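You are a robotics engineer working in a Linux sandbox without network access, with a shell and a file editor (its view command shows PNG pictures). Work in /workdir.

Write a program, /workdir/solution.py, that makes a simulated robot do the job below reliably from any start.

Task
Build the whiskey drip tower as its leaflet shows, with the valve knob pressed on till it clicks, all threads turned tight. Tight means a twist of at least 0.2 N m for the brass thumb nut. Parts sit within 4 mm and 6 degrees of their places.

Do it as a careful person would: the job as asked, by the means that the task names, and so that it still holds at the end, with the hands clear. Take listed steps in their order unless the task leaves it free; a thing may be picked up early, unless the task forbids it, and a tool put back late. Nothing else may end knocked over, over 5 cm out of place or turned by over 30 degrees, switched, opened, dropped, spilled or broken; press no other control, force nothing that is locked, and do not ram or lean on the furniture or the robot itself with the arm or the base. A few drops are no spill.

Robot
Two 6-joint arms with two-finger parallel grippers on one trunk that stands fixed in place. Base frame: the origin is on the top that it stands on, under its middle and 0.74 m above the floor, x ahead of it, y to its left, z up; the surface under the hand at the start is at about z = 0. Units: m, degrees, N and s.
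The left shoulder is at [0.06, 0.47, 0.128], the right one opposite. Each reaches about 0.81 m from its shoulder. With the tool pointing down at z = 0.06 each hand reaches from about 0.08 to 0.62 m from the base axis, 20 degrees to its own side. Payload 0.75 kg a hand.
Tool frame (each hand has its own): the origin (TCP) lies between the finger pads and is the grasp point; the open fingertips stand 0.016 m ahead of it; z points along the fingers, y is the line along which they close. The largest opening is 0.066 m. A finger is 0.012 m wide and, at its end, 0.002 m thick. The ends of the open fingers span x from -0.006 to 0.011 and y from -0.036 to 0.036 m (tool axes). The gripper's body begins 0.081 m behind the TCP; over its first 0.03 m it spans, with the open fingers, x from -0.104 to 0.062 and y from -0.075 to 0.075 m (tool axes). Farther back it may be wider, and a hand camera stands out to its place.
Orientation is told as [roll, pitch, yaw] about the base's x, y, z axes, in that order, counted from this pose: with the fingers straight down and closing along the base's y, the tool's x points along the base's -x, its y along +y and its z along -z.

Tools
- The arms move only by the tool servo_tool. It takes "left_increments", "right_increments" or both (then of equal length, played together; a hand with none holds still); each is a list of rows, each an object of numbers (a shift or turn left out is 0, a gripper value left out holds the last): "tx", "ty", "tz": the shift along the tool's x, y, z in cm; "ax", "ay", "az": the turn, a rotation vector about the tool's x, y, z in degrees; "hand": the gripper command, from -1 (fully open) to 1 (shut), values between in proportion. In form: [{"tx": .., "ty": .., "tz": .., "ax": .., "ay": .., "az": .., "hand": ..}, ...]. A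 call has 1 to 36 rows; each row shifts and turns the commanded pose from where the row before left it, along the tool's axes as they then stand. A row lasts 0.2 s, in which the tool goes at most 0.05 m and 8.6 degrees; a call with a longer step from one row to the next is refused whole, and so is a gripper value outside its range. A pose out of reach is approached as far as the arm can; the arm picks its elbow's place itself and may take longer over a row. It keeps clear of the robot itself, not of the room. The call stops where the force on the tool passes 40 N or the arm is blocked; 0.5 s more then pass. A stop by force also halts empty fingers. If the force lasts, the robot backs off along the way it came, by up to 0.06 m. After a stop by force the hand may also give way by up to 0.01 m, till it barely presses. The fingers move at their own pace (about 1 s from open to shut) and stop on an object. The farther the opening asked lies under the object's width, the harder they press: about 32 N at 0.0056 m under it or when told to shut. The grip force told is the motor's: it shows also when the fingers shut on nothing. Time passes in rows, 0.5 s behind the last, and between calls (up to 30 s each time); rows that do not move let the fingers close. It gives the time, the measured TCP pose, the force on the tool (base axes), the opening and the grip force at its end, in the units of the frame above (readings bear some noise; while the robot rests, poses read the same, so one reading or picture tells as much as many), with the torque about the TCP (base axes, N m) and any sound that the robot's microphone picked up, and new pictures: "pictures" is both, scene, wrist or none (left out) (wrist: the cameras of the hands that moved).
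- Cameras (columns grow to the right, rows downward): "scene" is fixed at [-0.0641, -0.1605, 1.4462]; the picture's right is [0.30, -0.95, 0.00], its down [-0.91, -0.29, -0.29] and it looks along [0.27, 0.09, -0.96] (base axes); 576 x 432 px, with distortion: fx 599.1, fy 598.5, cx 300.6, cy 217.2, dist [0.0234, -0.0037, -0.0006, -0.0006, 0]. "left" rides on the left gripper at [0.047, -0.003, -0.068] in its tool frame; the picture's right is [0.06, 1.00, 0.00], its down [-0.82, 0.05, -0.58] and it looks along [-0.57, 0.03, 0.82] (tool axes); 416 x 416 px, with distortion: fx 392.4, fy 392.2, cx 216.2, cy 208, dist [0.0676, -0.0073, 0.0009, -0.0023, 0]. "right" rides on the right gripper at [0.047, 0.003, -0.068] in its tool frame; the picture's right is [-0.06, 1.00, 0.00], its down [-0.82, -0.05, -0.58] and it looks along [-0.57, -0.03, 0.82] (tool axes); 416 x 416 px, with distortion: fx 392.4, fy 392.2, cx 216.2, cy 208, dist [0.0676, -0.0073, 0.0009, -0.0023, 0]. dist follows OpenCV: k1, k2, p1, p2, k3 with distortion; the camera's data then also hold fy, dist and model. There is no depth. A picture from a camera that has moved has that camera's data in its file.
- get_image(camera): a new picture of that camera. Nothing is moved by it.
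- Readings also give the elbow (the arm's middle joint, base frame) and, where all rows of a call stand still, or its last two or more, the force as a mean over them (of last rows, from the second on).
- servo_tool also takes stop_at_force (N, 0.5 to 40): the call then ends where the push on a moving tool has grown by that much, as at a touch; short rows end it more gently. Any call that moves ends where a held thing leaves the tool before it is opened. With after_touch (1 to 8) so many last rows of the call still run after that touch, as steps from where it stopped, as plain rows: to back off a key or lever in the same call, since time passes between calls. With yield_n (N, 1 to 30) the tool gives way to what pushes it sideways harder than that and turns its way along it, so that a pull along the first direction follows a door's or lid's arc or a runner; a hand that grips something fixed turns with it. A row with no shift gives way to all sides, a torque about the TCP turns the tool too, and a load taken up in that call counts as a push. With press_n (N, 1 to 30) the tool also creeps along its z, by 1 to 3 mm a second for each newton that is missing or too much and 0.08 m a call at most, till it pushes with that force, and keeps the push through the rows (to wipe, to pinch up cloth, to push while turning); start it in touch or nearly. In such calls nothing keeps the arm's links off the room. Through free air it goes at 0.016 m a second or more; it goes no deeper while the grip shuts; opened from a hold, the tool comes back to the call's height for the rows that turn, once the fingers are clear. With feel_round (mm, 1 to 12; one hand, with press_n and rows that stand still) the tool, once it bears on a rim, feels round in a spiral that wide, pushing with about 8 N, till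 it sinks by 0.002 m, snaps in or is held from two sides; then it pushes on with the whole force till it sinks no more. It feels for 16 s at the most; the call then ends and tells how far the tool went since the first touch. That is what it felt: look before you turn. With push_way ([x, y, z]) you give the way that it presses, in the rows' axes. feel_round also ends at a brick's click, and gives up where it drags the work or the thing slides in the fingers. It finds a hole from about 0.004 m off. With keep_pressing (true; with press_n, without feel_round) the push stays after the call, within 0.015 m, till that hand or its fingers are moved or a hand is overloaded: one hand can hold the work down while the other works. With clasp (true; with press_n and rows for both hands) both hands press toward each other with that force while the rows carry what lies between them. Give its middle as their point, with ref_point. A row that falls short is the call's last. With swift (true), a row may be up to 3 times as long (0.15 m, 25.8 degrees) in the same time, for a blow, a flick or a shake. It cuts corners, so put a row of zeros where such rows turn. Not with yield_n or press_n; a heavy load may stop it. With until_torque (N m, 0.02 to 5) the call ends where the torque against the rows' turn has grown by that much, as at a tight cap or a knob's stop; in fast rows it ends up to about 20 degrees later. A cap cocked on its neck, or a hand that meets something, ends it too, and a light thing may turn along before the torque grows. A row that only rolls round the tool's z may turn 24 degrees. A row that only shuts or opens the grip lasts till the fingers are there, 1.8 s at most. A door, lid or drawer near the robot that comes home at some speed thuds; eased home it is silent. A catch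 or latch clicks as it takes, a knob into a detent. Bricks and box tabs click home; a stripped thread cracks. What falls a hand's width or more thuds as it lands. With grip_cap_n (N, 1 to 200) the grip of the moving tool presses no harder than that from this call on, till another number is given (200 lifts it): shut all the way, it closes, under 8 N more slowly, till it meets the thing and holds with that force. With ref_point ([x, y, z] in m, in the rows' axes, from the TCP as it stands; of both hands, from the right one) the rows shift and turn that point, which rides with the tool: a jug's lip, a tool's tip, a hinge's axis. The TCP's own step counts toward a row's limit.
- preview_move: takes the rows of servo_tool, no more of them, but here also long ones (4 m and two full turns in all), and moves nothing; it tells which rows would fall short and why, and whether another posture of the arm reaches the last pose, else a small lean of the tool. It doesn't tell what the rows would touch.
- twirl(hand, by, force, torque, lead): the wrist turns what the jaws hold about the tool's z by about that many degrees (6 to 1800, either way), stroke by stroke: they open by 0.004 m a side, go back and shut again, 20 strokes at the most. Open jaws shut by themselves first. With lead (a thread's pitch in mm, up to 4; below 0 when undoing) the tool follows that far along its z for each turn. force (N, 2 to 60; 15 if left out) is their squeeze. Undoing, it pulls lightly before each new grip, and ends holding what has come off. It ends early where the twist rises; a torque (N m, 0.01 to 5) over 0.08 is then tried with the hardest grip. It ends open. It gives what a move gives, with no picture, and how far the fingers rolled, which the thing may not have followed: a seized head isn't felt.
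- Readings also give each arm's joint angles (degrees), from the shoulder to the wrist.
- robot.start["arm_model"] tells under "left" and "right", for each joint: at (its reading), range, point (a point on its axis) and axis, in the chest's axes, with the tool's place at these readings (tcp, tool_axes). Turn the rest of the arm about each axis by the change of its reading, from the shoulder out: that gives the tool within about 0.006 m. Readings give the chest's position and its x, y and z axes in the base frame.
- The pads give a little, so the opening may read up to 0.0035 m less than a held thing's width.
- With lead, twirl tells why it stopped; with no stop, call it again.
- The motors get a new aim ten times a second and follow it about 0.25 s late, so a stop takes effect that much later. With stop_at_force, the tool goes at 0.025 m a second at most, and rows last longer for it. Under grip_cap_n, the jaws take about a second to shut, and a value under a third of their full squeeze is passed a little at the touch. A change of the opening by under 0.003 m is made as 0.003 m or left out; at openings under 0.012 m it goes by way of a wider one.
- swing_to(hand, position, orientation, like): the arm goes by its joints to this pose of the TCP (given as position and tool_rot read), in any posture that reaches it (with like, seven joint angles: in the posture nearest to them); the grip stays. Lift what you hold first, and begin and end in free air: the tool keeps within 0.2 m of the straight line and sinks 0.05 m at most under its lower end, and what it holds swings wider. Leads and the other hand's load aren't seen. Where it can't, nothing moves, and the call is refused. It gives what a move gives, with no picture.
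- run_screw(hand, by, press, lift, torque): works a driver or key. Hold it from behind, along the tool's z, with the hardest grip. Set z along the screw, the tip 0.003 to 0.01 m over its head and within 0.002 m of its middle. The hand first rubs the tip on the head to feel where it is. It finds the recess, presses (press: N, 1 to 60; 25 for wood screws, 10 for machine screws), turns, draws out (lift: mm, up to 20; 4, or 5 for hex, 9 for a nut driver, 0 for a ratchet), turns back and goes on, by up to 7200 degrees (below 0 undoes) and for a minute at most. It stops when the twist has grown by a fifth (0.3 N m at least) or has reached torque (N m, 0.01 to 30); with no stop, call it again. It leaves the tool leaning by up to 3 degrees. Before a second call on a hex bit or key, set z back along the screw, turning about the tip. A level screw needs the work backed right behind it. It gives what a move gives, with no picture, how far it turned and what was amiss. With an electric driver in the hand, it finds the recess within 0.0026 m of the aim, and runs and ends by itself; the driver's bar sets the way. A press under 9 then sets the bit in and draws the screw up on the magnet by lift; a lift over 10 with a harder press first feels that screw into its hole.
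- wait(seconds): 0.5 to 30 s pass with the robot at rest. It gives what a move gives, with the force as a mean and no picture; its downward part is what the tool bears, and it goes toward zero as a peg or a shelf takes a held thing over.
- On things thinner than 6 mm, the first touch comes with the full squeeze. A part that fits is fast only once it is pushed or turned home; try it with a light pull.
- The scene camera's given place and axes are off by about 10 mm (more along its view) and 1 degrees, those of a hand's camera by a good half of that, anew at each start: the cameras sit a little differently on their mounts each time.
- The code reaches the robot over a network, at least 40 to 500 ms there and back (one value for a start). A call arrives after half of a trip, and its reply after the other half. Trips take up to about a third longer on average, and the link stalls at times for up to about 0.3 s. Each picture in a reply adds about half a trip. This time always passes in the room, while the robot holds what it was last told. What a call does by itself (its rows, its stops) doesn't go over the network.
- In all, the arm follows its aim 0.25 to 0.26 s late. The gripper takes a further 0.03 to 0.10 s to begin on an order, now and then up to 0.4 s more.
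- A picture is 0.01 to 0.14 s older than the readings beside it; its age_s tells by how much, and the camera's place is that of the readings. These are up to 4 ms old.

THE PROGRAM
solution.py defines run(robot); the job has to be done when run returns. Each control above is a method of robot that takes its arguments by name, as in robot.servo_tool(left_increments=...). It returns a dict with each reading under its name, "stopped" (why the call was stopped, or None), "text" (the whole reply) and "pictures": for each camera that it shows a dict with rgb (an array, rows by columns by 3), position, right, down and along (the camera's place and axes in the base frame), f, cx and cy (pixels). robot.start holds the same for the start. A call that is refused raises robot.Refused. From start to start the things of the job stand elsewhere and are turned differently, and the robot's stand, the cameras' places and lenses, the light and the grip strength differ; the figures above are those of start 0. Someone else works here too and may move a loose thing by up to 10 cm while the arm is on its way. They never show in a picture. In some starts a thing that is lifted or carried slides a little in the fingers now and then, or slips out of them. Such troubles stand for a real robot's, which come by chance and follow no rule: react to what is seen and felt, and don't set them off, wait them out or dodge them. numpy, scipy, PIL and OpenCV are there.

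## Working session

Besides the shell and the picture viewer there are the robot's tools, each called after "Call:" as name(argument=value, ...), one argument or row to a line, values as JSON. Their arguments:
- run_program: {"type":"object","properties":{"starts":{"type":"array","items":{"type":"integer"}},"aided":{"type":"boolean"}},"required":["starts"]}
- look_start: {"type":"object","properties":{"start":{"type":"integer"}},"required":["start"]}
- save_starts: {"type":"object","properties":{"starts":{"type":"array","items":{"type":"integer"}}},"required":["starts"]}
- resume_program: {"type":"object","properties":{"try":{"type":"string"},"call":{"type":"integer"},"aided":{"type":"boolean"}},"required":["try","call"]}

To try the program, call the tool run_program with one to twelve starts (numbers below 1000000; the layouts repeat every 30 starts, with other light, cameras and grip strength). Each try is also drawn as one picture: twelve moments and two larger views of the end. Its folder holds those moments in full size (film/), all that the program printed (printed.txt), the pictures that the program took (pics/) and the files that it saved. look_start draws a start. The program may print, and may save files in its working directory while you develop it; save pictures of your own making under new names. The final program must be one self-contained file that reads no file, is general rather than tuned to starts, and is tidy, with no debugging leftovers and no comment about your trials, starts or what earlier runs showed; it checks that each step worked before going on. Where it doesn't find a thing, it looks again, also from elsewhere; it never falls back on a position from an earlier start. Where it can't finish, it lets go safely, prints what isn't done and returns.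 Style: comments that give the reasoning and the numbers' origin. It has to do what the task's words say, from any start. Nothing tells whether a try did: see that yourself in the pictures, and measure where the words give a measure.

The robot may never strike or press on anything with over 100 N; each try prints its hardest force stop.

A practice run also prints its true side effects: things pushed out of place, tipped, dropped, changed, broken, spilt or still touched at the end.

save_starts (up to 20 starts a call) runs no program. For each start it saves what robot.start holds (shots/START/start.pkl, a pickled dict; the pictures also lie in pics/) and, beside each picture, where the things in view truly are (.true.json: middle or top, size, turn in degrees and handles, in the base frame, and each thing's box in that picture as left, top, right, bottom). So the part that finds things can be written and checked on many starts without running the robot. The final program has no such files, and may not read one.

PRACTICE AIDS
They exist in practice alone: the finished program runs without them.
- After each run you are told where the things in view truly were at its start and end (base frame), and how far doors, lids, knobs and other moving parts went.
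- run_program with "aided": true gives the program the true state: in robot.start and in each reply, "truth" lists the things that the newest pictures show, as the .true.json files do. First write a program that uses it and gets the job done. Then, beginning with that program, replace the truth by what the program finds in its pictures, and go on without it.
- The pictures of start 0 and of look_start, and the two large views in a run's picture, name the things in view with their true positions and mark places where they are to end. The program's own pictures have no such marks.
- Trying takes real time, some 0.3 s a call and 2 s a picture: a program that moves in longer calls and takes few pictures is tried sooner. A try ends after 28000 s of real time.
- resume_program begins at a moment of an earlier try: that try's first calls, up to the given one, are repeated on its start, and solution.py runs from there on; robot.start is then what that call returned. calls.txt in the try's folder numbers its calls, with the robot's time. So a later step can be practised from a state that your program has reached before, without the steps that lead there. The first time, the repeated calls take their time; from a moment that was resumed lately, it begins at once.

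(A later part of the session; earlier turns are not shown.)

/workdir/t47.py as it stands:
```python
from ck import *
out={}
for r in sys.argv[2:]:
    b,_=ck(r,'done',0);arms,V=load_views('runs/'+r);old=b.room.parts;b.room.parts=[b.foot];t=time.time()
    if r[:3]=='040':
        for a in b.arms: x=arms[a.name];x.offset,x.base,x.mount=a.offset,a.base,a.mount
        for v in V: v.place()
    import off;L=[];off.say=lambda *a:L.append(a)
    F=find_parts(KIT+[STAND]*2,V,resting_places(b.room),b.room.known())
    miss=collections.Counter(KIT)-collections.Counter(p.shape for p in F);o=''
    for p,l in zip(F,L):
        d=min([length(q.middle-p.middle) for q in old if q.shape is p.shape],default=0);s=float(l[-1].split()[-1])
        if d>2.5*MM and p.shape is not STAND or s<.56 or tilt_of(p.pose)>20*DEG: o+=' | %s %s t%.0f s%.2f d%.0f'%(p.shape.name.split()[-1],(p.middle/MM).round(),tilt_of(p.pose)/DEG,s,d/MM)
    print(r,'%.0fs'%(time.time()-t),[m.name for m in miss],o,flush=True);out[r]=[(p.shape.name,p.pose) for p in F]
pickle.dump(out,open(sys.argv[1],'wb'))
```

```bash
cd /workdir && sed -i 's/F=find_parts(KIT+\[STAND\]\*2,V,resting_places(b.room),b.room.known())/F=find_standing(KIT+[STAND]*2,tiles_in(V,resting_places(b.room)),V,b.room.known())/; s/s<.56 or/s<.60 or/' t47.py && export OMP_NUM_THREADS=1 && (python3 t47.py f5.pkl $(ls runs | grep -E '^(046|049)_') > o1.txt 2>&1 &) ; (python3 t47.py f6.pkl $(ls runs | grep -E '^(047|041)_') > o2.txt 2>&1 &) ; sed -n 262,292p src/j_find.py; sed -n 1,40p src/k_survey.py; cat src/a_base.py
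```

```text
    # Its lower edge: pale for a strip behind it, not so before it and beside it.
    pattern = np.full((160, 16), -1.0, np.float32)
    pattern[10:150, 6:] = 1
    match = cv2.filter2D(pale, -1, pattern, anchor=(6, 80))[:, :int((0.66 - centre[0] + half) / pitch)]
    row, column = np.unravel_index(match.argmax(), match.shape)
    corner = frame((*(centre - half + pitch * np.array([column, row])), 0))
    return [block(corner @ frame(rotation=turn(1, 30 * DEG)), (-0.006, -0.218, -0.02), (0.06, 0.218, 0.305)),
            block(corner, (0.05, -0.218, 0), (0.3, 0.218, 0.08)), block(corner, (0.195, -1, -1), (1, 1, 2))]


def find_trays(views, parts):
    """The two trays with the ring stands, and obstacles for the rails and pegs; all may be hidden by the parts.

    The decks lie side by side on rails at the far end of one tray, and the spacers stand on its pegs. On the other,
    the valve rod's holder is fixed 0.1 m behind the middle, one ring stand in the middle and one 0.1 m to its left.
    """
    def tray_near(pose):
        guess = Guess(TRAY, pose, (6 * MM, 6 * MM, 0.01 * MM), (0.01 * DEG, 0.01 * DEG, 2 * DEG))
        return Part(TRAY, fit([guess], views, (0, 3, 1.5))[0].pose)

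    found = [tray_near(frame((part.pose[0, 3] - 0.1, part.pose[1, 3], 0))) for part in parts if part.shape is HOLDER]
    found += [Part(STAND, tray.pose @ frame((0, left, TRAY_TOP))) for tray in found for left in (0, 0.1)]
    decks, pegs = [part.pose for part in parts if part.shape is DECK], []
    if len(decks) == 2:
        middle = (decks[0][:3, 3] + decks[1][:3, 3]) / 2 * (1, 1, 0)
        found.append(tray_near(frame(middle, decks[0][:3, :3]) @ frame((0, -0.06, 0))))
        tray = found[-1].pose
        pegs += [block(tray, (x - 0.004, 0.02, 0), (x + 0.004, 0.1, DECK_REST)) for x in (-0.112, -0.04, 0.04, 0.112)]
        pegs += [drum(tray @ frame((x + 0.05 * k, y, 0)), 0.004, 0, 0.03)
                 for x, y in ((0.015, -0.115), (-0.01, -0.065)) for k in range(3)]
    return found, pegs


# ---------------------------------------------------------------- getting to know the bench

ROD_TIP = 0.25
TALLEST_LOOSE = 0.125       # a long spacer on its tray, and a little more


class Bench:
    """The arms, what they know of the bench, and how they look at it."""

    def __init__(self, robot):
        self.link = Link(robot)
        self.arms = [Arm(self.link, name) for name in ("left", "right")]
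        self.room = Room(self.arms)
        self.foot = None
        self.shaken = False     # whether the tower may have been pushed since it was last found
        self.marks = []     # the slab's speckles in some views: places in the foot's axes, and descriptors
        self.finds = collections.defaultdict(list)      # for each shape, where searches have found one

    def other(self, arm):
        return self.arms[arm is self.arms[0]]

    def nearer_arm(self, point):
        """The arm that is nearer to a point, unless it holds something."""
        return min(self.arms, key=lambda arm: (arm.load is not None, length(arm.shoulder - point)))

    def park(self, arm):
        """High over the arm's own end of the table, out of the other one's way."""
        home = arm.joints_for(frame((0.33, -0.41 * arm.side, 0.33), leaning(math.pi, -10 * DEG)))
        if abs(arm.joints - home).max() > 4 * DEG:
            self.room.travel(arm, home)

    def rise(self, arm):
        """The hands start lower than the rods' tips, so they go straight up, leaning as far as the reach asks."""
        start = arm.tool
        outward = unit((start[:3, 3] - arm.shoulder) * (1, 1, 0))
        for lean in range(0, 60, 8):
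            goal = frame((*start[:2, 3], 0.32), nudge(np.r_[0, 0, 0, np.cross(outward, UP) * lean * DEG])[:3, :3]
                         @ start[:3, :3])
import collections
import contextlib
import copy
import functools
import itertools
import math
import re

import cv2
import numpy as np
from scipy import linalg, ndimage, optimize
from scipy.sparse import csgraph
from scipy.spatial.transform import Rotation

MM = 0.001
DEG = math.pi / 180
UP = np.array([0.0, 0.0, 1.0])


class Trouble(Exception):
    """A step went wrong; the caller may look again and have another go."""


class NoWay(Trouble):
    """No free way or grasp was found."""


class Stopped(Trouble):
    """The robot ended a move early: by force, by torque, or because the load left the hand."""


# ---------------------------------------------------------------- geometry

def turn(axis, angle):
    """Rotation matrices about coordinate axis 0, 1 or 2, for one angle or an array of them."""
    angle = np.asarray(angle, float)
    i, j = (axis + 1) % 3, (axis + 2) % 3
    matrix = np.zeros(angle.shape + (3, 3))
    matrix[..., axis, axis] = 1
    matrix[..., i, i] = matrix[..., j, j] = np.cos(angle)
    matrix[..., j, i] = np.sin(angle)
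    matrix[..., i, j] = -np.sin(angle)
    return matrix


def frame(position=(0, 0, 0), rotation=np.eye(3)):
    """4 x 4 poses from positions and rotation matrices (both may be stacks)."""
    position, rotation = np.asarray(position, float), np.asarray(rotation, float)
    pose = np.zeros(np.broadcast_shapes(position.shape[:-1], rotation.shape[:-2]) + (4, 4))
    pose[..., :3, :3] = rotation
    pose[..., :3, 3] = position
    pose[..., 3, 3] = 1
    return pose


def turn_pose(yaw):
    return frame(rotation=turn(2, yaw))


def inverse(pose):
    rotation = np.swapaxes(pose[..., :3, :3], -1, -2)
    return frame(-(rotation @ pose[..., :3, 3:])[..., 0], rotation)


def nudge(six):
    """The pose made of a shift (first three numbers) and a rotation vector."""
    return frame(six[:3], cv2.Rodrigues(np.array(six[3:6], float))[0])


def rotation_vector(rotation):
    return Rotation.from_matrix(rotation).as_rotvec()


def carry(pose, points):
    """Points given in a pose's own axes, in the axes that the pose is given in."""
    return np.asarray(points, float) @ np.swapaxes(pose[..., :3, :3], -1, -2) + (
        pose[..., None, :3, 3] if pose.ndim > 2 else pose[:3, 3])


def raised(pose, height):
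    return frame((0, 0, height)) @ pose


def length(vectors):
    return np.linalg.norm(vectors, axis=-1)


def unit(vectors):
    return vectors / np.maximum(length(vectors), 1e-12)[..., None]


def tilt_of(pose):
    return math.acos(np.clip(pose[2, 2], -1, 1))


def yaw_of(pose):
    return math.atan2(pose[1, 0], pose[0, 0])


def leaning(heading, lean):
    """Tool axes with the fingers closing level and leaning from straight down toward `heading`.

    A positive lean has the hand's camera on top, a negative one has it underneath.
    """
    return turn(2, heading) @ turn(1, math.pi - np.asarray(lean)) @ turn(2, math.pi)


def upright_to(axis):
    """The rotation that tips z onto `axis` by the shortest way."""
    axis = unit(np.asarray(axis, float))
    hinge = np.array([-axis[1], axis[0], 0.0])
    hinge = unit(hinge) if length(hinge) > 1e-9 else np.array([1.0, 0.0, 0.0])
    return cv2.Rodrigues(hinge * math.acos(np.clip(axis[2], -1, 1)))[0]


def between(start, end, step, swing):
    """Poses on the straight way from `start` to `end` (both included), at most `step` and `swing` apart."""
    shift, spin = end[:3, 3] - start[:3, 3], rotation_vector(start[:3, :3].T @ end[:3, :3])
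    share = np.linspace(0, 1, 2 + int(max(length(shift) / step, length(spin) / swing)))[:, None]
    return frame(start[:3, 3] + share * shift, start[:3, :3] @ Rotation.from_rotvec(share * spin).as_matrix())
```

```bash
cd /workdir && cat src/m_plan.py src/h_parts.py
```

```text
# ---------------------------------------------------------------- choosing a grasp

LEANS = (8, 16, 24, 31, 38, 44, 50, 57, 64, 72, 80, 90)     # degrees between the fingers and a part's axis


class Grasp:
    """A way to hold a part: the pads close on `width` at `point` (part's axes, mm), `ahead` of the TCP."""

    def __init__(self, point, heading, lean, width, ahead, cost, play):
        self.tool = frame(np.array(point) * MM, leaning(heading * DEG, lean * DEG)) @ frame((0, 0, -ahead * MM))
        self.width, self.lean, self.cost = width * MM, lean, cost
        self.opening = min(OPEN, self.width + play * MM)


def grasps(*grips, steepest=80, plays=(15,)):
    """Grasps at all leans for grips given as (point, heading, width, ahead, cost); the fingers open `plays` wider."""
    leans = [side * lean for lean in LEANS for side in (1, -1) if lean <= steepest]
    return [Grasp(point, heading, lean, width, ahead, cost + ((abs(lean) - 45) / 35) ** 2 + (15 - play) / 6, play)
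            for point, heading, width, ahead, cost in grips for lean in leans for play in plays]


def across(width, height, ahead, cost=0.0):
    return (0, 0, height), 0, width, ahead, cost


# Squat parts go between the very fingertips, whose lowest corner is then about 8 mm under the given height.
# A deck is taken by the web between its big hole and an edge.
GRASPS = {
    FLASK: grasps(across(29.6, 63, 10), across(56, 24, 9, 1)),
    SHORT: grasps(across(16, 76, 6), across(16, 62, 6, 0.2), across(16, 46, 6, 0.6), across(16, 62, 12.5, 2)),
    LONG: grasps(across(16, 96, 6), across(16, 80, 6), across(16, 62, 6, 0.2), across(16, 46, 6, 0.6),
                 across(16, 72, 12.5, 2)),
    DECK: grasps(*[(point, heading + back, width, 13, 0) for back in (0, 180) for point, heading, width in (
        ((0, -39.3, 7), 0, 29.4), ((0, 46.8, 7), 0, 44.4), ((46.3, 0, 7), 90, 43.4), ((-46.3, 0, 7), 90, 43.4))],
        steepest=50),
    JAR: grasps(across(58, 61, 9), across(58, 48, 8, 0.2)),
    FILTER: grasps(across(12, 69, 9), across(12, 58, 8, 0.3), across(12, 58, 12, 1.5), across(12, 42, 11, 2)),
    BASKET: grasps(across(49.4, 51.5, 11)),
    SPREADER: grasps(across(24, 13.5, 12), plays=(15, 8)),
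    NUT: grasps(across(25.6, 10.5, 11), across(25.6, 15, 12, 1.5), plays=(15, 8)),
    TANK: grasps(across(58, 72, 9), across(58, 58, 8, 0.2)),
    VALVE: grasps(across(12, 77, 10), across(12, 79, 13, 2)),
    LID: grasps(across(58, 16.5, 12)),
    KNOB: grasps(across(22, 10.5, 11), across(22, 15, 12, 1.5), plays=(15, 8)),
}
SPINS = turn_pose(np.arange(0, 360, 7.5) * DEG)


@functools.cache
def makeshift_grasps(shape):
    """Ways to take a part that has tipped over, only to lay it on its side in the open: by its widest piece from
    its lower end, or a short one from end to end."""
    radius, middle = shape.widest
    height = max((shape.height - middle[2]) / MM, 10.5)
    choices = grasps(across(2 * radius / MM, height, 10.5), steepest=90, plays=(15, 8))
    for grasp in choices:
        grasp.tool = shape.overturned @ grasp.tool
    for lean, play in itertools.product((90, -90), (15, 8)) if shape in STUBBY else ():
        choices.append(Grasp(shape.middle / MM, 0, lean, shape.height / MM, 11, 2 + (15 - play) / 6, play))
        choices[-1].tool = choices[-1].tool @ turn_pose(math.pi / 2)
    return choices


def tools_at(pose, shape, choices):
    """Tool poses (grasps x turns) for a part at a pose; a round part may be taken from any side."""
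    if shape.round and tilt_of(pose) > 5 * DEG:
        # The turns count from the one that has the fingers closing level.
        pose = pose @ turn_pose(math.atan2(pose[2, 1], pose[2, 0]))
    return pose @ (SPINS if shape.round else SPINS[:1]) @ np.array([grasp.tool for grasp in choices])[:, None]


def course_cost(room, arm, courses, openings, without, cost=None):
    """The worst crowding over several stacks of tool poses (grasps x turns), skipping what is ruled out already."""
    joints = [arm.joints_for(tools) for tools in courses]
    cost = np.zeros(joints[0].shape[:-1]) if cost is None else cost.copy()
    for before, after in zip(joints[:1] + joints, joints):
        cost[~arm.in_range(after) | (abs(after - before).max(-1) > 70 * DEG)] = np.inf
    for postures in joints:
        for opening in np.unique(openings):
            left = np.isfinite(cost) & (openings == opening)[:, None]
            if left.any():
                cost[left] = np.maximum(cost[left], room.crowding(arm, postures[left], opening, without))
    return cost


class Place:
    """Where a load is put: its pose, how far over that it comes near something, and how far it is left to fall."""

    def __init__(self, pose, entry=0.0, fall=0.0, final=False):
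        self.pose, self.entry, self.fall, self.final = pose, entry, fall, final


class Plan:
    def __init__(self, cost=np.inf, part=None, arm=None, grasp=None, place=None):
        self.cost, self.part, self.arm, self.grasp, self.place = cost, part, arm, grasp, place


def tipped_over(part):
    return part.shape.round and tilt_of(part.pose) > 25 * DEG


def cheapest(plans):
    return min(plans, key=lambda plan: plan.cost, default=Plan())


LIFT = 0.04         # takes a part out of a stand or holder, and over the small parts around it
RUN_IN = 0.045      # the straight last piece of the way to a grasp


class Planner(Bench):
    def __init__(self, robot):
        super().__init__(robot)
        self.failed = []    # the plans that went wrong at the present step

    def loose(self, shape):
        return [part for part in self.room.parts if part.shape is shape and not part.fitted]

    def lift_for(self, part, pose):
        """How far a part is taken straight up; one that is caught on the tower goes up until it is off it."""
        stem = [each.pose[2, 3] + each.shape.height for each in self.room.known()
                if each.fitted and distances(carry(pose, [(0, 0, 0), *part.shape.bores * (1, 1, 0)]), each.shape.solids(
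                    each.pose)).min() < 0]
        return max([LIFT] + [top + 0.015 - pose[2, 3] for top in stem])

    def pick_costs(self, arm, part, pose, choices):
        tools = tools_at(pose, part.shape, choices)
        courses = [tools, tools @ frame((0, 0, -0.02)), tools @ frame((0, 0, -RUN_IN))]
        openings = np.array([grasp.opening for grasp in choices])
        cost = course_cost(self.room, arm, courses, openings, [part])
        courses = [raised(tools, share * self.lift_for(part, pose)) for share in (0, 0.5, 1)]
        return tools, course_cost(self.room, arm, courses, openings, [part], cost)

    def place_costs(self, arm, part, place, choices):
        tools = tools_at(place.pose, part.shape, choices)
        widths = np.array([grasp.width for grasp in choices])
        cost = course_cost(self.room, arm, [raised(tools, place.fall)], np.minimum(widths + 8 * MM, OPEN), [part])
        top = place.entry + 0.026
        heights = np.linspace(place.fall, top, 2 + int((top - place.fall) / 0.015))
        return tools, course_cost(self.room, arm, [raised(tools, height) for height in heights], widths, [part], cost)

    def lays(self, shape, on_side):
        """The poses, over a spot, in which a part may be put down for a while."""
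        if not shape.round:
            return turn_pose(yaw_of(self.foot.pose) + np.arange(4) * math.pi / 2)
        if shape is not VALVE and not on_side:
            return np.eye(4)[None]
        # A flat part cannot lie on its side, so it is let go leaning to the way that it is to fall.
        tipped = frame(rotation=turn(1, (72 if shape.radius > 1.4 * shape.height else 90) * DEG)) @ frame(-shape.middle)
        return turn_pose(np.arange(6) * 60 * DEG) @ raised(tipped, -carry(tipped, shape.skin)[:, 2].min())

    def free_places(self, part, on_side=False):
        """Roomy spots, well apart, where a part can be put down for a while; a pointed one may go into a ring stand."""
        others = [each for each in self.room.parts if not each.astray and all(each is not arm.load for arm in self.arms)]
        places, lays = [], self.lays(part.shape, on_side)
        if part.shape in (JAR, TANK) and not on_side:
            places = [Place(raised(stand.pose, 1.4 * MM), 0.022) for stand in others if stand.shape is STAND and all(
                length((each.middle - stand.middle)[:2]) > 0.057 for each in others if each.shape.round and each is not stand)]
        spots = np.array([(x, y, 0) for x in np.arange(0.1, 0.6, 0.02) for y in np.arange(-0.45, 0.46, 0.02)])
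        off_trays = self.room.off_trays(spots)
        spots[off_trays < 0, 2] = TRAY_TOP
        solids = self.room.fixed[1:] + self.room.pegs + [solid for each in others if each.shape is not TRAY
                                                         for solid in each.shape.solids(each.pose)]
        # A round part needs a disc of free table, a deck a square, which is taken as 4 x 4 small discs.
        radius = disc = max(part.shape.radius, length(carry(lays[0], part.shape.skin)[:, :2]).max())
        discs = np.zeros((1, 3))
        if not part.shape.round:
            radius, disc = 0.075, 0.024
            discs = carry(lays[0], [(x, y, 0) for x, y in itertools.product(np.linspace(-0.052, 0.052, 4), repeat=2)])
        room = distances(spots + np.vstack([discs + 0.012 * UP, discs + 0.06 * UP])[:, None], solids).min(0) - disc
        worth = np.minimum(room, 0.07) - 0.05 * length(spots - (0.28, 0, 0))
        worth[(room < 0.015) | ((off_trays > -0.6 * radius) & (off_trays < radius + 0.012))] = -1
        for _ in range(7 if len(lays) == 1 else 4):
            spot = spots[worth.argmax()]
            places += [Place(frame(spot) @ lay) for lay in lays if worth.max() > -1]
            worth[length(spots - spot) < 0.1] = -1
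        return places

    def picks(self, part, pose, choices):
        """For each arm, the cost of each grasp on a part at a pose."""
        return {arm: self.pick_costs(arm, part, pose, choices)[1].min(1) for arm in self.arms}

    def endings(self, part, place, choices):
        return {arm: self.place_costs(arm, part, place, choices)[1].min(1) for arm in self.arms}

    def plan_with(self, part, place, choices, picks, endings, extra=0.0):
        """The best arm and grasp; those like the ones that have failed at this step are shunned."""
        costs = {arm: picks[arm] + endings[arm] + extra + [grasp.cost + sum(
            4 * math.exp(-((plan.grasp.lean - grasp.lean) / 15) ** 2) for plan in self.failed if plan.arm is arm)
            for grasp in choices] for arm in self.arms}
        return cheapest(Plan(cost.min(), part, arm, choices[cost.argmin()], place) for arm, cost in costs.items())

    def plan_aside(self, part, on_side=False):
        """The best way to move a part to a free spot; only one that has tipped over is ever laid on its side."""
        if on_side and not tipped_over(part):
            return Plan()
        choices = makeshift_grasps(part.shape) if on_side else GRASPS[part.shape]
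        picks = self.picks(part, part.pose, choices)
        return cheapest(self.plan_with(part, spot, choices, picks, self.endings(part, spot, choices), 5 * on_side)
                        for spot in self.free_places(part, on_side))

    def ease_of(self, part, without=(), choices=None):
        """The cost of the best grasp on a part as it lies, or as it would lie without some other parts."""
        choices, parts = choices or GRASPS[part.shape], self.room.parts
        self.room.parts = [each for each in parts if each not in without]
        costs = np.array(list(self.picks(part, part.pose, choices).values())) + [grasp.cost for grasp in choices]
        self.room.parts = parts
        return costs.min()

    def take_handier_end(self, spacer):
        """Either end of a lying spacer may count as its top."""
        pose, ease = spacer.pose, self.ease_of(spacer)
        spacer.pose = pose @ spacer.shape.overturned
        if self.ease_of(spacer) > ease - 0.5:
            spacer.pose = pose

    def plan_clearing(self, part):
        """A plan to move one of the fewest neighbours that have to go before a part is easy to take."""
        choices = GRASPS[part.shape] + (makeshift_grasps(part.shape) if tipped_over(part) else [])
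        near = sorted((other for other in self.room.parts if other.shape in GRASPS and not other.fitted
                       and 0 < length(other.middle - part.middle) < 0.17),
                      key=lambda other: -length(other.middle - part.middle))
        ease = self.ease_of(part, near, choices)
        for other in list(near):
            fewer = [each for each in near if each is not other]
            if self.ease_of(part, fewer, choices) <= ease + 3:
                near = fewer
        plan = cheapest(self.plan_aside(other) for other in near)
        plan.cost += ease + 6 + 2 * len(near)
        return plan

    def choose(self, step):
        """The best first move toward a step: to the seat, or to a spot from which the part can be taken better."""
        loose, choices, spots, best = self.loose(step.shape), GRASPS[step.shape], None, Plan()
        for part in loose:
            if part.shape in SPACERS and abs(part.pose[2, 2]) < 0.25:
                self.take_handier_end(part)
        starts = {part: self.picks(part, part.pose, choices) for part in loose}
        # Letting a part slide down the last piece counts against a plan, as does putting it down in between.
        for fall, penalty in ((0, 0), (0.012, 3), (0.03, 6), (0.06, 14)):
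            if best.cost < penalty + 2 or fall and fall > min(step.gates) - 0.008:
                continue
            seat, first = Place(self.seat_of(step), step.clear, fall, final=True), next(iter(starts))
            ending = self.endings(first, seat, choices)
            best = cheapest([best] + [self.plan_with(part, seat, choices, picks, ending, penalty)
                                      for part, picks in starts.items()])
            if best.cost > min(cost.min() for cost in ending.values()) + penalty + 4:
                spots = spots or [(spot, self.picks(first, spot.pose, choices), self.endings(first, spot, choices))
                                  for spot in self.free_places(first)]
                for spot, again, setting in spots:
                    onward = self.plan_with(first, seat, choices, again, ending, penalty + 1).cost
                    best = cheapest([best] + [self.plan_with(part, spot, choices, picks, setting, onward)
                                              for part, picks in starts.items()])
        if best.cost > 8:
            best = cheapest([best] + [self.plan_aside(part, on_side=True) for part in loose
                                      if self.failed or self.ease_of(part) > 7])
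        if best.cost > 11:
            best = cheapest([best] + [self.plan_clearing(part) for part in loose])
        if not np.isfinite(best.cost):
            raise NoWay("no grasp suits the %s" % step.shape.name)
        return best

    def hemmed_in(self, part, steps):
        """A plan to move a part away, if it would be hard to take once the given steps are done."""
        self.room.unseen = [solid for step in steps for solid in step.shape.solids(self.seat_of(step))]
        later = self.ease_of(part)
        self.room.unseen = []
        plan = cheapest(self.plan_aside(part, on_side) for on_side in (False, True) if later > 7)
        return plan if plan.cost < later - 2 else None

    def seat_of(self, step):
        return self.foot.pose @ frame(step.spot)

    def best_tool(self, arm, place):
        """The tool's pose and its cost with the load, as it is held, at a place."""
        held = copy.copy(arm.grasp)
        held.tool = inverse(arm.hold)
        tools, cost = self.place_costs(arm, arm.load, place, [held])
        # Of the turns that a round load allows, one near the present posture is preferred.
        best = np.argmin(cost + 0.3 * np.nan_to_num(abs(arm.joints_for(tools) - arm.joints).max(-1)))
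        return tools[0, best], cost[0, best]


def tube(bore, outer, height, bevel):
    return [(bore + bevel, 0), (outer, 0), (outer, height), (bore + bevel, height), (bore, height - bevel), (bore, bevel)]


# Forms and shades are as measured in close pictures of the parts.
PALE, RED = ((-0.5, -2, -1), (2, -0.08, 0.07)), ((-1.2, 0.2, -1), (0.1, 2, 0.08))
BLACK, GREY = ((-3, -1, -1), (-0.3, 0.15, 0.07)), ((-3, -1, -1), (-0.25, -0.22, 0.03))
WOODEN, WALNUT = ((-0.55, -0.2, -1), (0.35, 0.25, 0.07)), ((-0.8, -0.35, -1), (-0.12, 0.08, 0.07))
BRASS, STEEL = ((-0.9, -0.4, 0.07), (1, 2, 1)), ((-0.5, -0.6, -1), (0.4, 0.05, 0.07))
COPPER = ((-1.2, 0.0, -1), (0.4, 2, -0.025))
ROD_PLACES = [(0, 55), (-55, -40), (55, -40)]
FOOT = Shape("tower foot", PALE, plate=((-90, -75, 0), (90, 85, 18)),
             turned=[(0, 0, [(29.5, 18), (33, 18), (33, 24), (29.5, 24)])]
             + [(x, y, [(0, 18), (4, 18), (4, 247), (2.8, 250), (0, 250)]) for x, y in ROD_PLACES])
DECK = Shape("walnut tower deck", WALNUT, plate=((-68, -54, 0), (68, 69, 8)),
             bores=[(0, 0, 24.6)] + [(x, y, 5) for x, y in ROD_PLACES])
FLASK = Shape("catch flask", PALE, [(0, 0), (28, 0), (28, 34), (14.8, 54), (14.8, 68), (12.2, 68), (12.2, 53.5),
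                                    (25.4, 33.5), (25.4, 3), (0, 3)], glassy=True)
JAR = Shape("clear spice jar", PALE, [(2, 0), (5, 0), (23.7, 13), (23.7, 22), (29, 22), (29, 70), (26, 70), (26, 26),
                                      (2.8, 26)], glassy=True)
TANK = Shape("amber whiskey tank", RED, [(2, 0), (5, 0), (23.7, 13), (23.7, 22), (29, 22), (29, 82), (26.3, 82),
                                         (26, 26), (4, 26)], glassy=True)
FILTER = Shape("stem filter", PALE, [(0, 0), (24.7, 0), (24.7, 4), (6, 4), (6, 76.5), (4.6, 78), (0, 78)])
BASKET = Shape("spice basket", COPPER, [(7, 0), (24.7, 0), (24.7, 56), (21.4, 56), (21.4, 4), (7, 4)])
SPREADER = Shape("drip spreader", PALE, [(6.5, 0), (27, 0), (27, 4), (12, 4), (12, 16), (6.5, 16)])
VALVE = Shape("valve rod", PALE, [(0, 0), (3, 0), (3, 9), (6, 9), (6, 80), (5, 81), (3.5, 81), (3.5, 90), (2.7, 91),
                                   (0, 91)])
LID = Shape("tank lid", WOODEN, [(6.6, 0), (25.3, 0), (25.3, 7), (29, 7), (29, 19), (6.6, 19)])
SHORT = Shape("short copper spacer", COPPER, tube(4.5, 8, 88, 0.8))
LONG = Shape("long black spacer", BLACK, tube(4.5, 8, 108, 0.8))
NUT = Shape("brass thumb nut", BRASS, [(4.6, 0), (7.5, 0), (7.5, 5.2), (12.8, 5.2), (12.8, 15), (4.6, 15)])
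KNOB = Shape("black valve knob", GREY, [(4, 0), (11, 0), (11, 14), (9, 17), (0, 17), (0, 10), (4, 10)])
STAND = Shape("ring stand", WOODEN, [(24.5, 0), (29.5, 0), (29.5, 23), (24.5, 23)])
HELD_VALVE = Shape("valve rod in its holder", STEEL, [(0, 0), (9, 0), (9, 13), (6, 13), (6, 83), (5, 84), (3.5, 84),
                                                      (3.5, 93), (2.7, 94), (0, 94)])
HOLDER = Shape("valve rod's holder", WOODEN, [(3.5, 0), (9, 0), (9, 13), (3.5, 13)])
TRAY = Shape("tray", WOODEN, plate=((-150, -150, 0), (150, 150, 8)))
STUBBY, SLENDER, SPACERS = (NUT, KNOB, LID, SPREADER), (SHORT, LONG, FILTER, VALVE), (SHORT, LONG)
NESTING = [{STAND, JAR}, {STAND, TANK}, {HOLDER, VALVE}]
KIT = [DECK] * 2 + [SHORT, LONG, NUT] * 3 + [FLASK, JAR, FILTER, BASKET, SPREADER, TANK, HELD_VALVE, LID, KNOB]
```

```bash
cd /workdir && cat src/n_act.py
```

```text
# ---------------------------------------------------------------- taking and fitting parts

HOVER = 12 * MM     # how far over the first possible touch a part is lined up
# Where a load is offered, one try after the other: x and y in mm, and a turn in degrees for a deck.
# The tightest fits take it within about 0.8 mm, and pictures tell their place about as well.
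OFFERS = [(0, 0, 0), (1, 0, 0.4), (-0.5, 0.9, -0.4), (-0.5, -0.9, 0.4),
          (0, 0, 0), (0.6, 1, 0.4), (-1.2, 0, -0.4), (0.6, -1, -0.4)]
RUB = 1.6 * MM
# The parts that may sit tight, and after how many offers they are pushed; the spreader often binds on its stem.
PUSHED_FROM = {SPREADER: 0, KNOB: 2, LID: 3}
COLLAR = 8.5 * MM   # how far over their seats the collars of jar and tank meet the rim of a deck's hole or a stand


class Step:
    """Where a part goes: on or into `onto`, at `spot` and `height` (mm, the foot's axes).

    `gates` are the heights at which its underside has to get past an edge, and above `clear` it is in the open.
    """

    def __init__(self, shape, onto, spot, height, gates, clear=None):
        self.shape, self.onto, self.spot = shape, onto, np.array([*spot, height]) * MM
        self.gates = [(gate - height) * MM for gate in gates]
        self.clear = ((clear or gates[0]) - height) * MM


class Fitter(Planner):
    def __init__(self, robot):
        super().__init__(robot)
        self.placed = {}    # for each step, the part that was put there

    def fitted(self, shape):
        """The highest part of a shape in the tower."""
        return max((part for part in self.room.parts if part.shape is shape and part.fitted),
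                   key=lambda part: part.pose[2, 3])

    def pick(self, plan):
        """Grips a part. Tells whether it did; it does not if the part no longer lies as was planned for."""
        arm, part, grasp, planned = plan.arm, plan.part, plan.grasp, plan.part.pose

        def shifted():
            return length(carry(part.pose - planned, [(0, 0, 0), (0, 0, 0.06)])).max()

        def best_tool():
            # A grasp at the edge of what can be done is kept if the part is within a picture's error of where it was.
            for pose in (part.pose, planned) if shifted() < 3 * MM else (part.pose,):
                tools, cost = self.pick_costs(arm, part, pose, [grasp])
                if np.isfinite(cost.min()):
                    return tools[0, cost.argmin()]
            raise NoWay("the grasp chosen does not suit the %s as it lies" % part.shape.name)

        def as_planned(view):
            views.append(view)
            self.refit(part, views)
            if part.astray or part.pose[:3, 2] @ planned[:3, 2] < math.cos(25 * DEG):
                self.study(part, views[-1:])
                if not part.astray and shifted() < 5 * MM:
                    raise NoWay("the %s does not show from where the plan has the hand" % part.shape.name)
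                return False
            return True

        # The first look is from some 45 degrees off the one that the hand will have just before it takes the part.
        sight = (best_tool() @ arm.mount)[:3, 2]
        arm.grip(OPEN)
        first = self.look_at(arm, part.middle, (0.18, 0.24) if part.shape.round else (0.26, 0.32), (40, 55, 75),
                             without=[part], prefer=lambda _, sights: 3 * (sights @ sight - 0.7) ** 2)
        views = []
        if first and not as_planned(first):
            return False
        aimed = best_tool()
        arm.grip(grasp.opening)
        self.room.travel(arm, arm.joints_for(aimed @ frame((0, 0, -RUN_IN))))
        if not as_planned(arm.look()):
            return False
        tool = self.tool_on(part.shape, part.pose, grasp.tool, aimed)
        relative = inverse(part.pose) @ tool
        arm.arrive(tool @ frame((0, 0, -0.028)), tool[:3, 2])
        # From here until it is in the hand, a trouble may well have pushed the part.
        part.astray = True
        arm.go_on(tool, stop_at_force=25)
        if length(arm.tool[:3, 3] - tool[:3, 3]) > 3.5 * MM:
            arm.arrive(tool, tool[:3, 2], 1.2 * MM)
        if length(arm.tool[:3, 3] - tool[:3, 3]) > 6 * MM:
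            raise Trouble("the hand does not get to the %s" % part.shape.name)
        arm.grip(0)
        say('   gripped %.1f' % (arm.width / MM), arm.link.reading[arm.name + '_grip_force'], (arm.tool[:3, 3] - tool[:3, 3]) / MM) #D
        # The pads bring the part to their middle, and square to them.
        middle = carry(inverse(relative), (0, 0, 0.01))
        slide = (carry(inverse(arm.tool) @ part.pose, middle) - carry(inverse(relative), middle)) * (1, 0, 1)
        arm.load, arm.grasp, arm.hold = part, grasp, frame(slide) @ inverse(relative)
        part.astray = part.studied = False
        if not arm.holding:
            raise Trouble("the fingers did not close on the %s as they should" % part.shape.name)
        return True

    def find_load(self, arm, own, others=()):
        """Finds how the load sits, and tells whether it shows well; it may have slid down between the pads and
        swung about their axis. The hand's own picture tells little of a swing, so that is left to the other hand's."""
        shape, grip = arm.load.shape, own.tool @ frame((0, 0, 0.01))
        down = unit(own.tool[2, 1] * own.tool[:3, 1] - UP)

        def tried(slide, swing, shift, twist, blur):
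            pose = frame(slide * down) @ grip @ frame(rotation=turn(1, swing)) @ inverse(grip) @ own.tool @ arm.hold
            return fit([Guess(shape, pose, (shift, 0.8 * MM, shift), (DEG, twist, DEG), own.tool[:3, :3],
                              self.hiding(arm.load) if others else (), (grip[:3, 3], 1))],
                       [own, *others], blur, [0] + [2 * MM] * len(others))[0]

        # The load is taken to have moved far only if that fits clearly better.
        best = tried(0, 0, 1 * MM, 2 * DEG if others else 0.4 * DEG, (0, 3, 1.5, 0.8))
        kept = best.score
        slides = [(slide, 0) for slide in np.arange(0, 0.06 if shape in SLENDER else MM, 8 * MM)]
        swings = [(0, swing) for swing in np.arange(-75, 76, 10) * DEG if others]
        for moves in (slides, swings):
            for slide, swing in moves:
                guess = tried(slide, swing, 3 * MM, 5 * DEG if others else 0.4 * DEG, (0, 6, 3, 1.5, 0.8))
                if (guess.score > max(best.score, kept + 0.06) and guess.shows(0.5)
                        and distances(grip[None, :3, 3], shape.solids(guess.pose)) < 6 * MM):
                    best = guess
            if best.shows(0.8):
                break
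        change = inverse(own.tool) @ best.pose @ inverse(arm.hold) #D
        say('   in hand', carry(change, (0, 0, 0.01)) / MM - (0, 0, 10), rotation_vector(change[:3, :3]) / DEG, 'score %.2f %.2f' % (kept, best.score), len(others)) #D
        shot('hand', fit.views, [best], grip[:3, 3]) #D
        if best.shows(0.4):
            arm.hold = inverse(own.tool) @ best.pose
        return best.shows(0.6)

    def in_hand(self, arm, closely=False):
        """Checks the load in the hand's own picture and, if asked to or if that leaves a doubt, from the side."""
        if not arm.holding:
            raise Trouble("the %s has left the hand" % arm.load.shape.name)
        if closely or not self.find_load(arm, arm.look()):
            other = self.other(arm)
            others = self.watch(other, carry(arm.tool @ arm.hold, arm.load.shape.middle), [arm.load], (0.2, 0.25))
            self.park(other)
            self.find_load(arm, arm.look(), others)

    @staticmethod
    def tool_on(shape, pose, relative, near):
        """The tool's pose with a part at `pose`; about a round part it is turned so that it stands about as in `near`."""
        if shape.round:
            rest = inverse(pose) @ near @ inverse(relative)
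            pose = pose @ turn_pose(math.atan2(rest[1, 0] - rest[0, 1], rest[0, 0] + rest[1, 1]))
        return pose @ relative

    def tool_over(self, arm, seat, near):
        return self.tool_on(arm.load.shape, seat, inverse(arm.hold), near)

    def bring(self, arm, place, closely=False):
        """Carries the load to above a place; gives the tool's pose with it there."""
        for last in (False, True):
            near, cost = self.best_tool(arm, place)
            if not np.isfinite(cost):
                raise NoWay("the %s cannot be put there as it is held" % arm.load.shape.name)
            above = raised(near, place.entry + 0.026)
            if length((above - arm.tool)[:3, 3]) > 0.02 or abs(arm.joints_for(above) - arm.joints).max() > 12 * DEG:
                self.room.travel(arm, arm.joints_for(above))
            if not last:
                self.in_hand(arm, closely)
        return near

    def measure(self, arm, step):
        """Finds the load and what it goes onto in the same pictures.

        Gives the seat as this arm finds it, or None if the load is not in the hand as was thought.
        """
        onto, load, other = self.fitted(step.onto), arm.load, self.other(arm)
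        for last in (False, True):
            seat = self.seat_of(step)
            point = seat[:3, 3] + step.clear * UP
            others = self.watch(other, point + 0.008 * UP, [load], (0.16, 0.2, 0.25) if load.shape.round else (0.22, 0.28))
            own = arm.look()
            held = Guess(load.shape, own.tool @ arm.hold, 1.5 * MM, 2 * DEG, hiding=self.hiding(load))
            cover = [] if load.shape.glassy else load.shape.solids(held.pose)
            target = Guess(onto.shape, onto.pose, (1.5 * MM, 1.5 * MM, 0.8 * MM), (0.2 * DEG, 0.2 * DEG, 0.5 * DEG),
                           hiding=self.hiding(onto) + cover, focus=(point, 0.045 if load.shape.round else 0.1))
            fit([held, target], [own] + others, slack=[0] + [2 * MM] * len(others))
            found = target.pose @ inverse(onto.pose) @ seat
            shift = carry(found, step.clear * UP) - point
            say('   measure: load-entry', (held.pose[:3, 3] - point - shift) / MM, 'tilt', held.pose[:2, 2] / DEG, 'seat moved', shift / MM, 'scores %.2f %.2f' % (held.score, target.score), [round(yaw_of(v.pose[:, [2, 0, 1]]) / DEG) for v in [own] + others], '' if load.shape.round else 'yaw %.2f' % (wrap(yaw_of(held.pose) - yaw_of(found)) / DEG)) #D
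            shot('measure', fit.views, [held, target], point) #D
            # A slender load that has slid along itself still shows a good half of its edges where they were.
            hold, sure = inverse(own.tool) @ held.pose, held.shows(0.85 if load.shape in SLENDER else 0.6)
            if not sure:
                self.find_load(arm, own, others)
                sure = held.shows(0.6) and length((arm.hold - hold)[:3, 3]) < 5 * MM
            if sure:
                arm.hold = hold
            if last or target.shows(0.66) and length(shift[:2]) < 2.8 * MM:
                break
            self.find_tower(other)
        self.park(other)
        if not target.shows(0.4) and onto is not self.foot:
            onto.fitted, onto.astray = False, True
            raise Trouble("the %s does not show in its place" % onto.shape.name)
        if not sure:
            return None
        # What it goes onto may lean a little, but the load is offered upright.
        return frame(seat[:3, 3] + shift, turn(2, yaw_of(found))) if target.shows(0.4) else seat

    def height_over(self, arm, seat):
        return (arm.tool @ arm.hold)[2, 3] - seat[2, 3]

    def line_up(self, arm, step, place):
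        """Brings the load over its place; gives the seat as this arm finds it, or None if the load has slid."""
        near = self.bring(arm, place)
        arm.arrive(raised(self.tool_over(arm, place.pose, near), step.clear + HOVER), -UP, 1.5 * MM)
        seat = self.measure(arm, step)
        if seat is not None and step.clear > step.gates[0]:
            arm.glide(raised(self.tool_over(arm, seat, near), step.clear + HOVER))
        return seat

    def push(self, arm, seat, until, most):
        """Pushes a tight load down, with 4 N more each time that it hardly gives, until it clicks or is `until` over
        its seat."""
        force, line = 4, raised(arm.tool, -self.height_over(arm, seat))
        while force <= most and (height := self.height_over(arm, seat)) > until and not self.link.clicked:
            arm.bear_down(force, raised(line, height))
            say('      bear', force, ((arm.tool @ arm.hold)[:3, 3] - seat[:3, 3]) / MM, 'tilt %.1f' % (tilt_of(arm.tool @ arm.hold) / DEG), 'F', arm.force) #D
            if self.height_over(arm, seat) > height - 1.2 * MM:
                force += 4
        arm.bear_down(0, arm.tool)

    def pass_gate(self, arm, seat, gate, guided):
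        """Takes the load down past a height at which it may land on an edge; tells whether it got past.

        It is aimed only 8 mm lower, which the soft arm makes a push of 5 to 12 N. After a miss it is rubbed round
        a small circle, pushed if it may be a tight fit, and then offered again at other spots.
        """
        near, past = arm.tool, max(gate - 4 * MM, 3 * MM)
        for count, (x, y, yaw) in enumerate(OFFERS if guided else OFFERS[:4]):
            line = self.tool_over(arm, frame((x * MM, y * MM, 0)) @ seat @ turn_pose(yaw * DEG), near)
            if guided:
                arm.edge_down(raised(line, gate + 2.5 * MM))
            else:
                arm.arrive(raised(line, gate + 4 * MM), -UP)
            under = raised(line, max(gate - 8 * MM, -1 * MM))
            arm.go_on(under, 2.5 * MM)
            if self.height_over(arm, seat) > past:
                self.shaken = True
                circle = turn(2, np.arange(15) * 30 * DEG)[..., 0] * RUB
                arm.go_through(np.array([under, *frame(circle) @ under, under]))
                say('      rub', arm.miss(under) / MM, 'F', arm.force) #D
            if self.height_over(arm, seat) > past and gate < 0.02 and count >= PUSHED_FROM.get(arm.load.shape, np.inf):
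                self.push(arm, seat, past, 16 if count == 0 else 24)
            if self.height_over(arm, seat) < past:
                return True
            say('    gate %.1f missed, height %.1f' % (gate / MM, self.height_over(arm, seat) / MM)) #D
        return False

    def lift_off(self, arm, step):
        """Takes a load straight up until it is in the open."""
        arm.glide(raised(arm.tool, max(step.clear + 0.02 - self.height_over(arm, self.seat_of(step)), 0.01)))

    def lower(self, arm, seat, fall):
        """Takes a guided load down to `fall` over its seat, in pieces, so that a jam is noticed before it is forced;
        tells whether it got there."""
        def left():
            return self.height_over(arm, seat) - fall

        def freed():
            # A load that has slid down in the fingers is there sooner than was thought.
            self.in_hand(arm)
            return left() < 3.5 * MM or self.pass_gate(arm, seat, left() + fall, True)

        jams = 0
        while (before := left()) > 6 * MM:
            arm.go_on(raised(arm.goal, -min(before - 2 * MM, 0.012)))
            if left() > 6 * MM and (left() > before - 3 * MM or arm.miss(arm.goal)[2] < -6 * MM):
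                jams += 1
                if jams > 3 or not freed():
                    return False
        for force in () if fall else (4, 8):
            arm.press(-UP, force)
            if left() < 2.5 * MM or not freed():
                break
        say('   lowered to %.1f' % (left() / MM)) #D
        return left() < (6 * MM if fall else 3.5 * MM)

    def withdraw(self, arm):
        """Takes an empty hand away from what is between or next to its fingers, in straight pieces, into the open."""
        for _ in range(4):
            tool = arm.tool
            back = -unit(tool[:3, 2] * (1, 1, 0))
            goals = [frame(0.04 * unit(way)) @ tool for way in (-tool[:3, 2], UP, UP - tool[:3, 2], back, back + 0.3 * UP)]
            gaps = [self.room.gaps(arm, arm.joints_for(between(tool, goal, 5 * MM, DEG)[1:])) for goal in goals]
            best = np.argmax([gap.min() + 0.1 * gap.mean() for gap in gaps])
            if gaps[best][-1] < self.room.gaps(arm, arm.joints) or gaps[best].min() < -0.5:
                return
            arm.glide(goals[best], 0.012)
            if gaps[best][-1] > 0.018:
                return

    def clear_away(self):
        for arm in self.arms:
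            if self.room.gaps(arm, arm.joints) < 0.015:
                self.withdraw(arm)
            self.park(arm)

    def release(self, arm):
        """Opens the fingers so that they are as far from the load as from anything else."""
        part, plays = arm.load, np.array([8, 13, 18, 26]) * MM
        part.pose = arm.tool @ arm.hold
        openings = np.minimum(arm.grasp.width + plays, OPEN)
        room = [min(self.room.gaps(arm, arm.joints, opening=opening, without=[part]), (opening - arm.grasp.width) / 2)
                + 0.05 * opening for opening in openings]
        arm.grip(openings[np.argmax(room)] if part.shape.round else openings[1])
        arm.load = None
        return part

    def put_down(self, arm, place):
        # A slender part topples unless it is truly upright, which only a view from the side tells.
        shape = arm.load.shape
        goal = self.tool_over(arm, place.pose, self.bring(arm, place, shape in (*SLENDER, JAR, TANK)))
        arm.arrive(raised(goal, place.entry + 6 * MM), -UP, 1.2 * MM)
        if place.entry:
            self.pass_gate(arm, place.pose, COLLAR, False)
        else:
            arm.go_on(raised(goal, 1 * MM))
        arm.press(-UP, 2)
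        part = self.release(arm)
        part.astray = True
        self.withdraw(arm)
        self.refit(part, [arm.look()])

    def inspect(self, step, part, arm, seat=None):
        """Whether pictures show a part on its seat, to 3 mm and 4 degrees; if so it counts as fitted.

        If the arm has just measured the seat, one picture from where it stands may do.
        """
        views = [arm.look()] if seat is not None else []
        for closely in (False, True) if views else (True,):
            if closely:
                seat = self.seat_of(step)
                views += self.watch(arm, carry(seat, part.shape.height * UP), [part], (0.16, 0.22, 0.28), (20, 35, 55))
            guess = fit([Guess(part.shape, seat, 2 * MM, 2 * DEG, hiding=self.hiding(part))], views)[0]
            off = carry(guess.pose, part.shape.middle) - carry(seat, part.shape.middle)
            say('   inspect', off / MM, 'tilt %.1f score %.2f' % (tilt_of(guess.pose) / DEG, guess.score)) #D
            shot('inspect', views, [guess]) #D
            # At the right height and upright, a part can only be on its seat, so sideways it is allowed the error
            # of the tower's own place as well.
            if (guess.shows(0.66) and guess.shows(0.58 if part.shape is FLASK else 0.25, views)
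                    and length(off * ((0.5, 0.5, 1) if closely else 1)) < 3 * MM and tilt_of(guess.pose) < 4 * DEG):
                part.pose, part.fitted, part.astray = self.seat_of(step), True, False
                self.placed[step] = part
                return True
        return False
```

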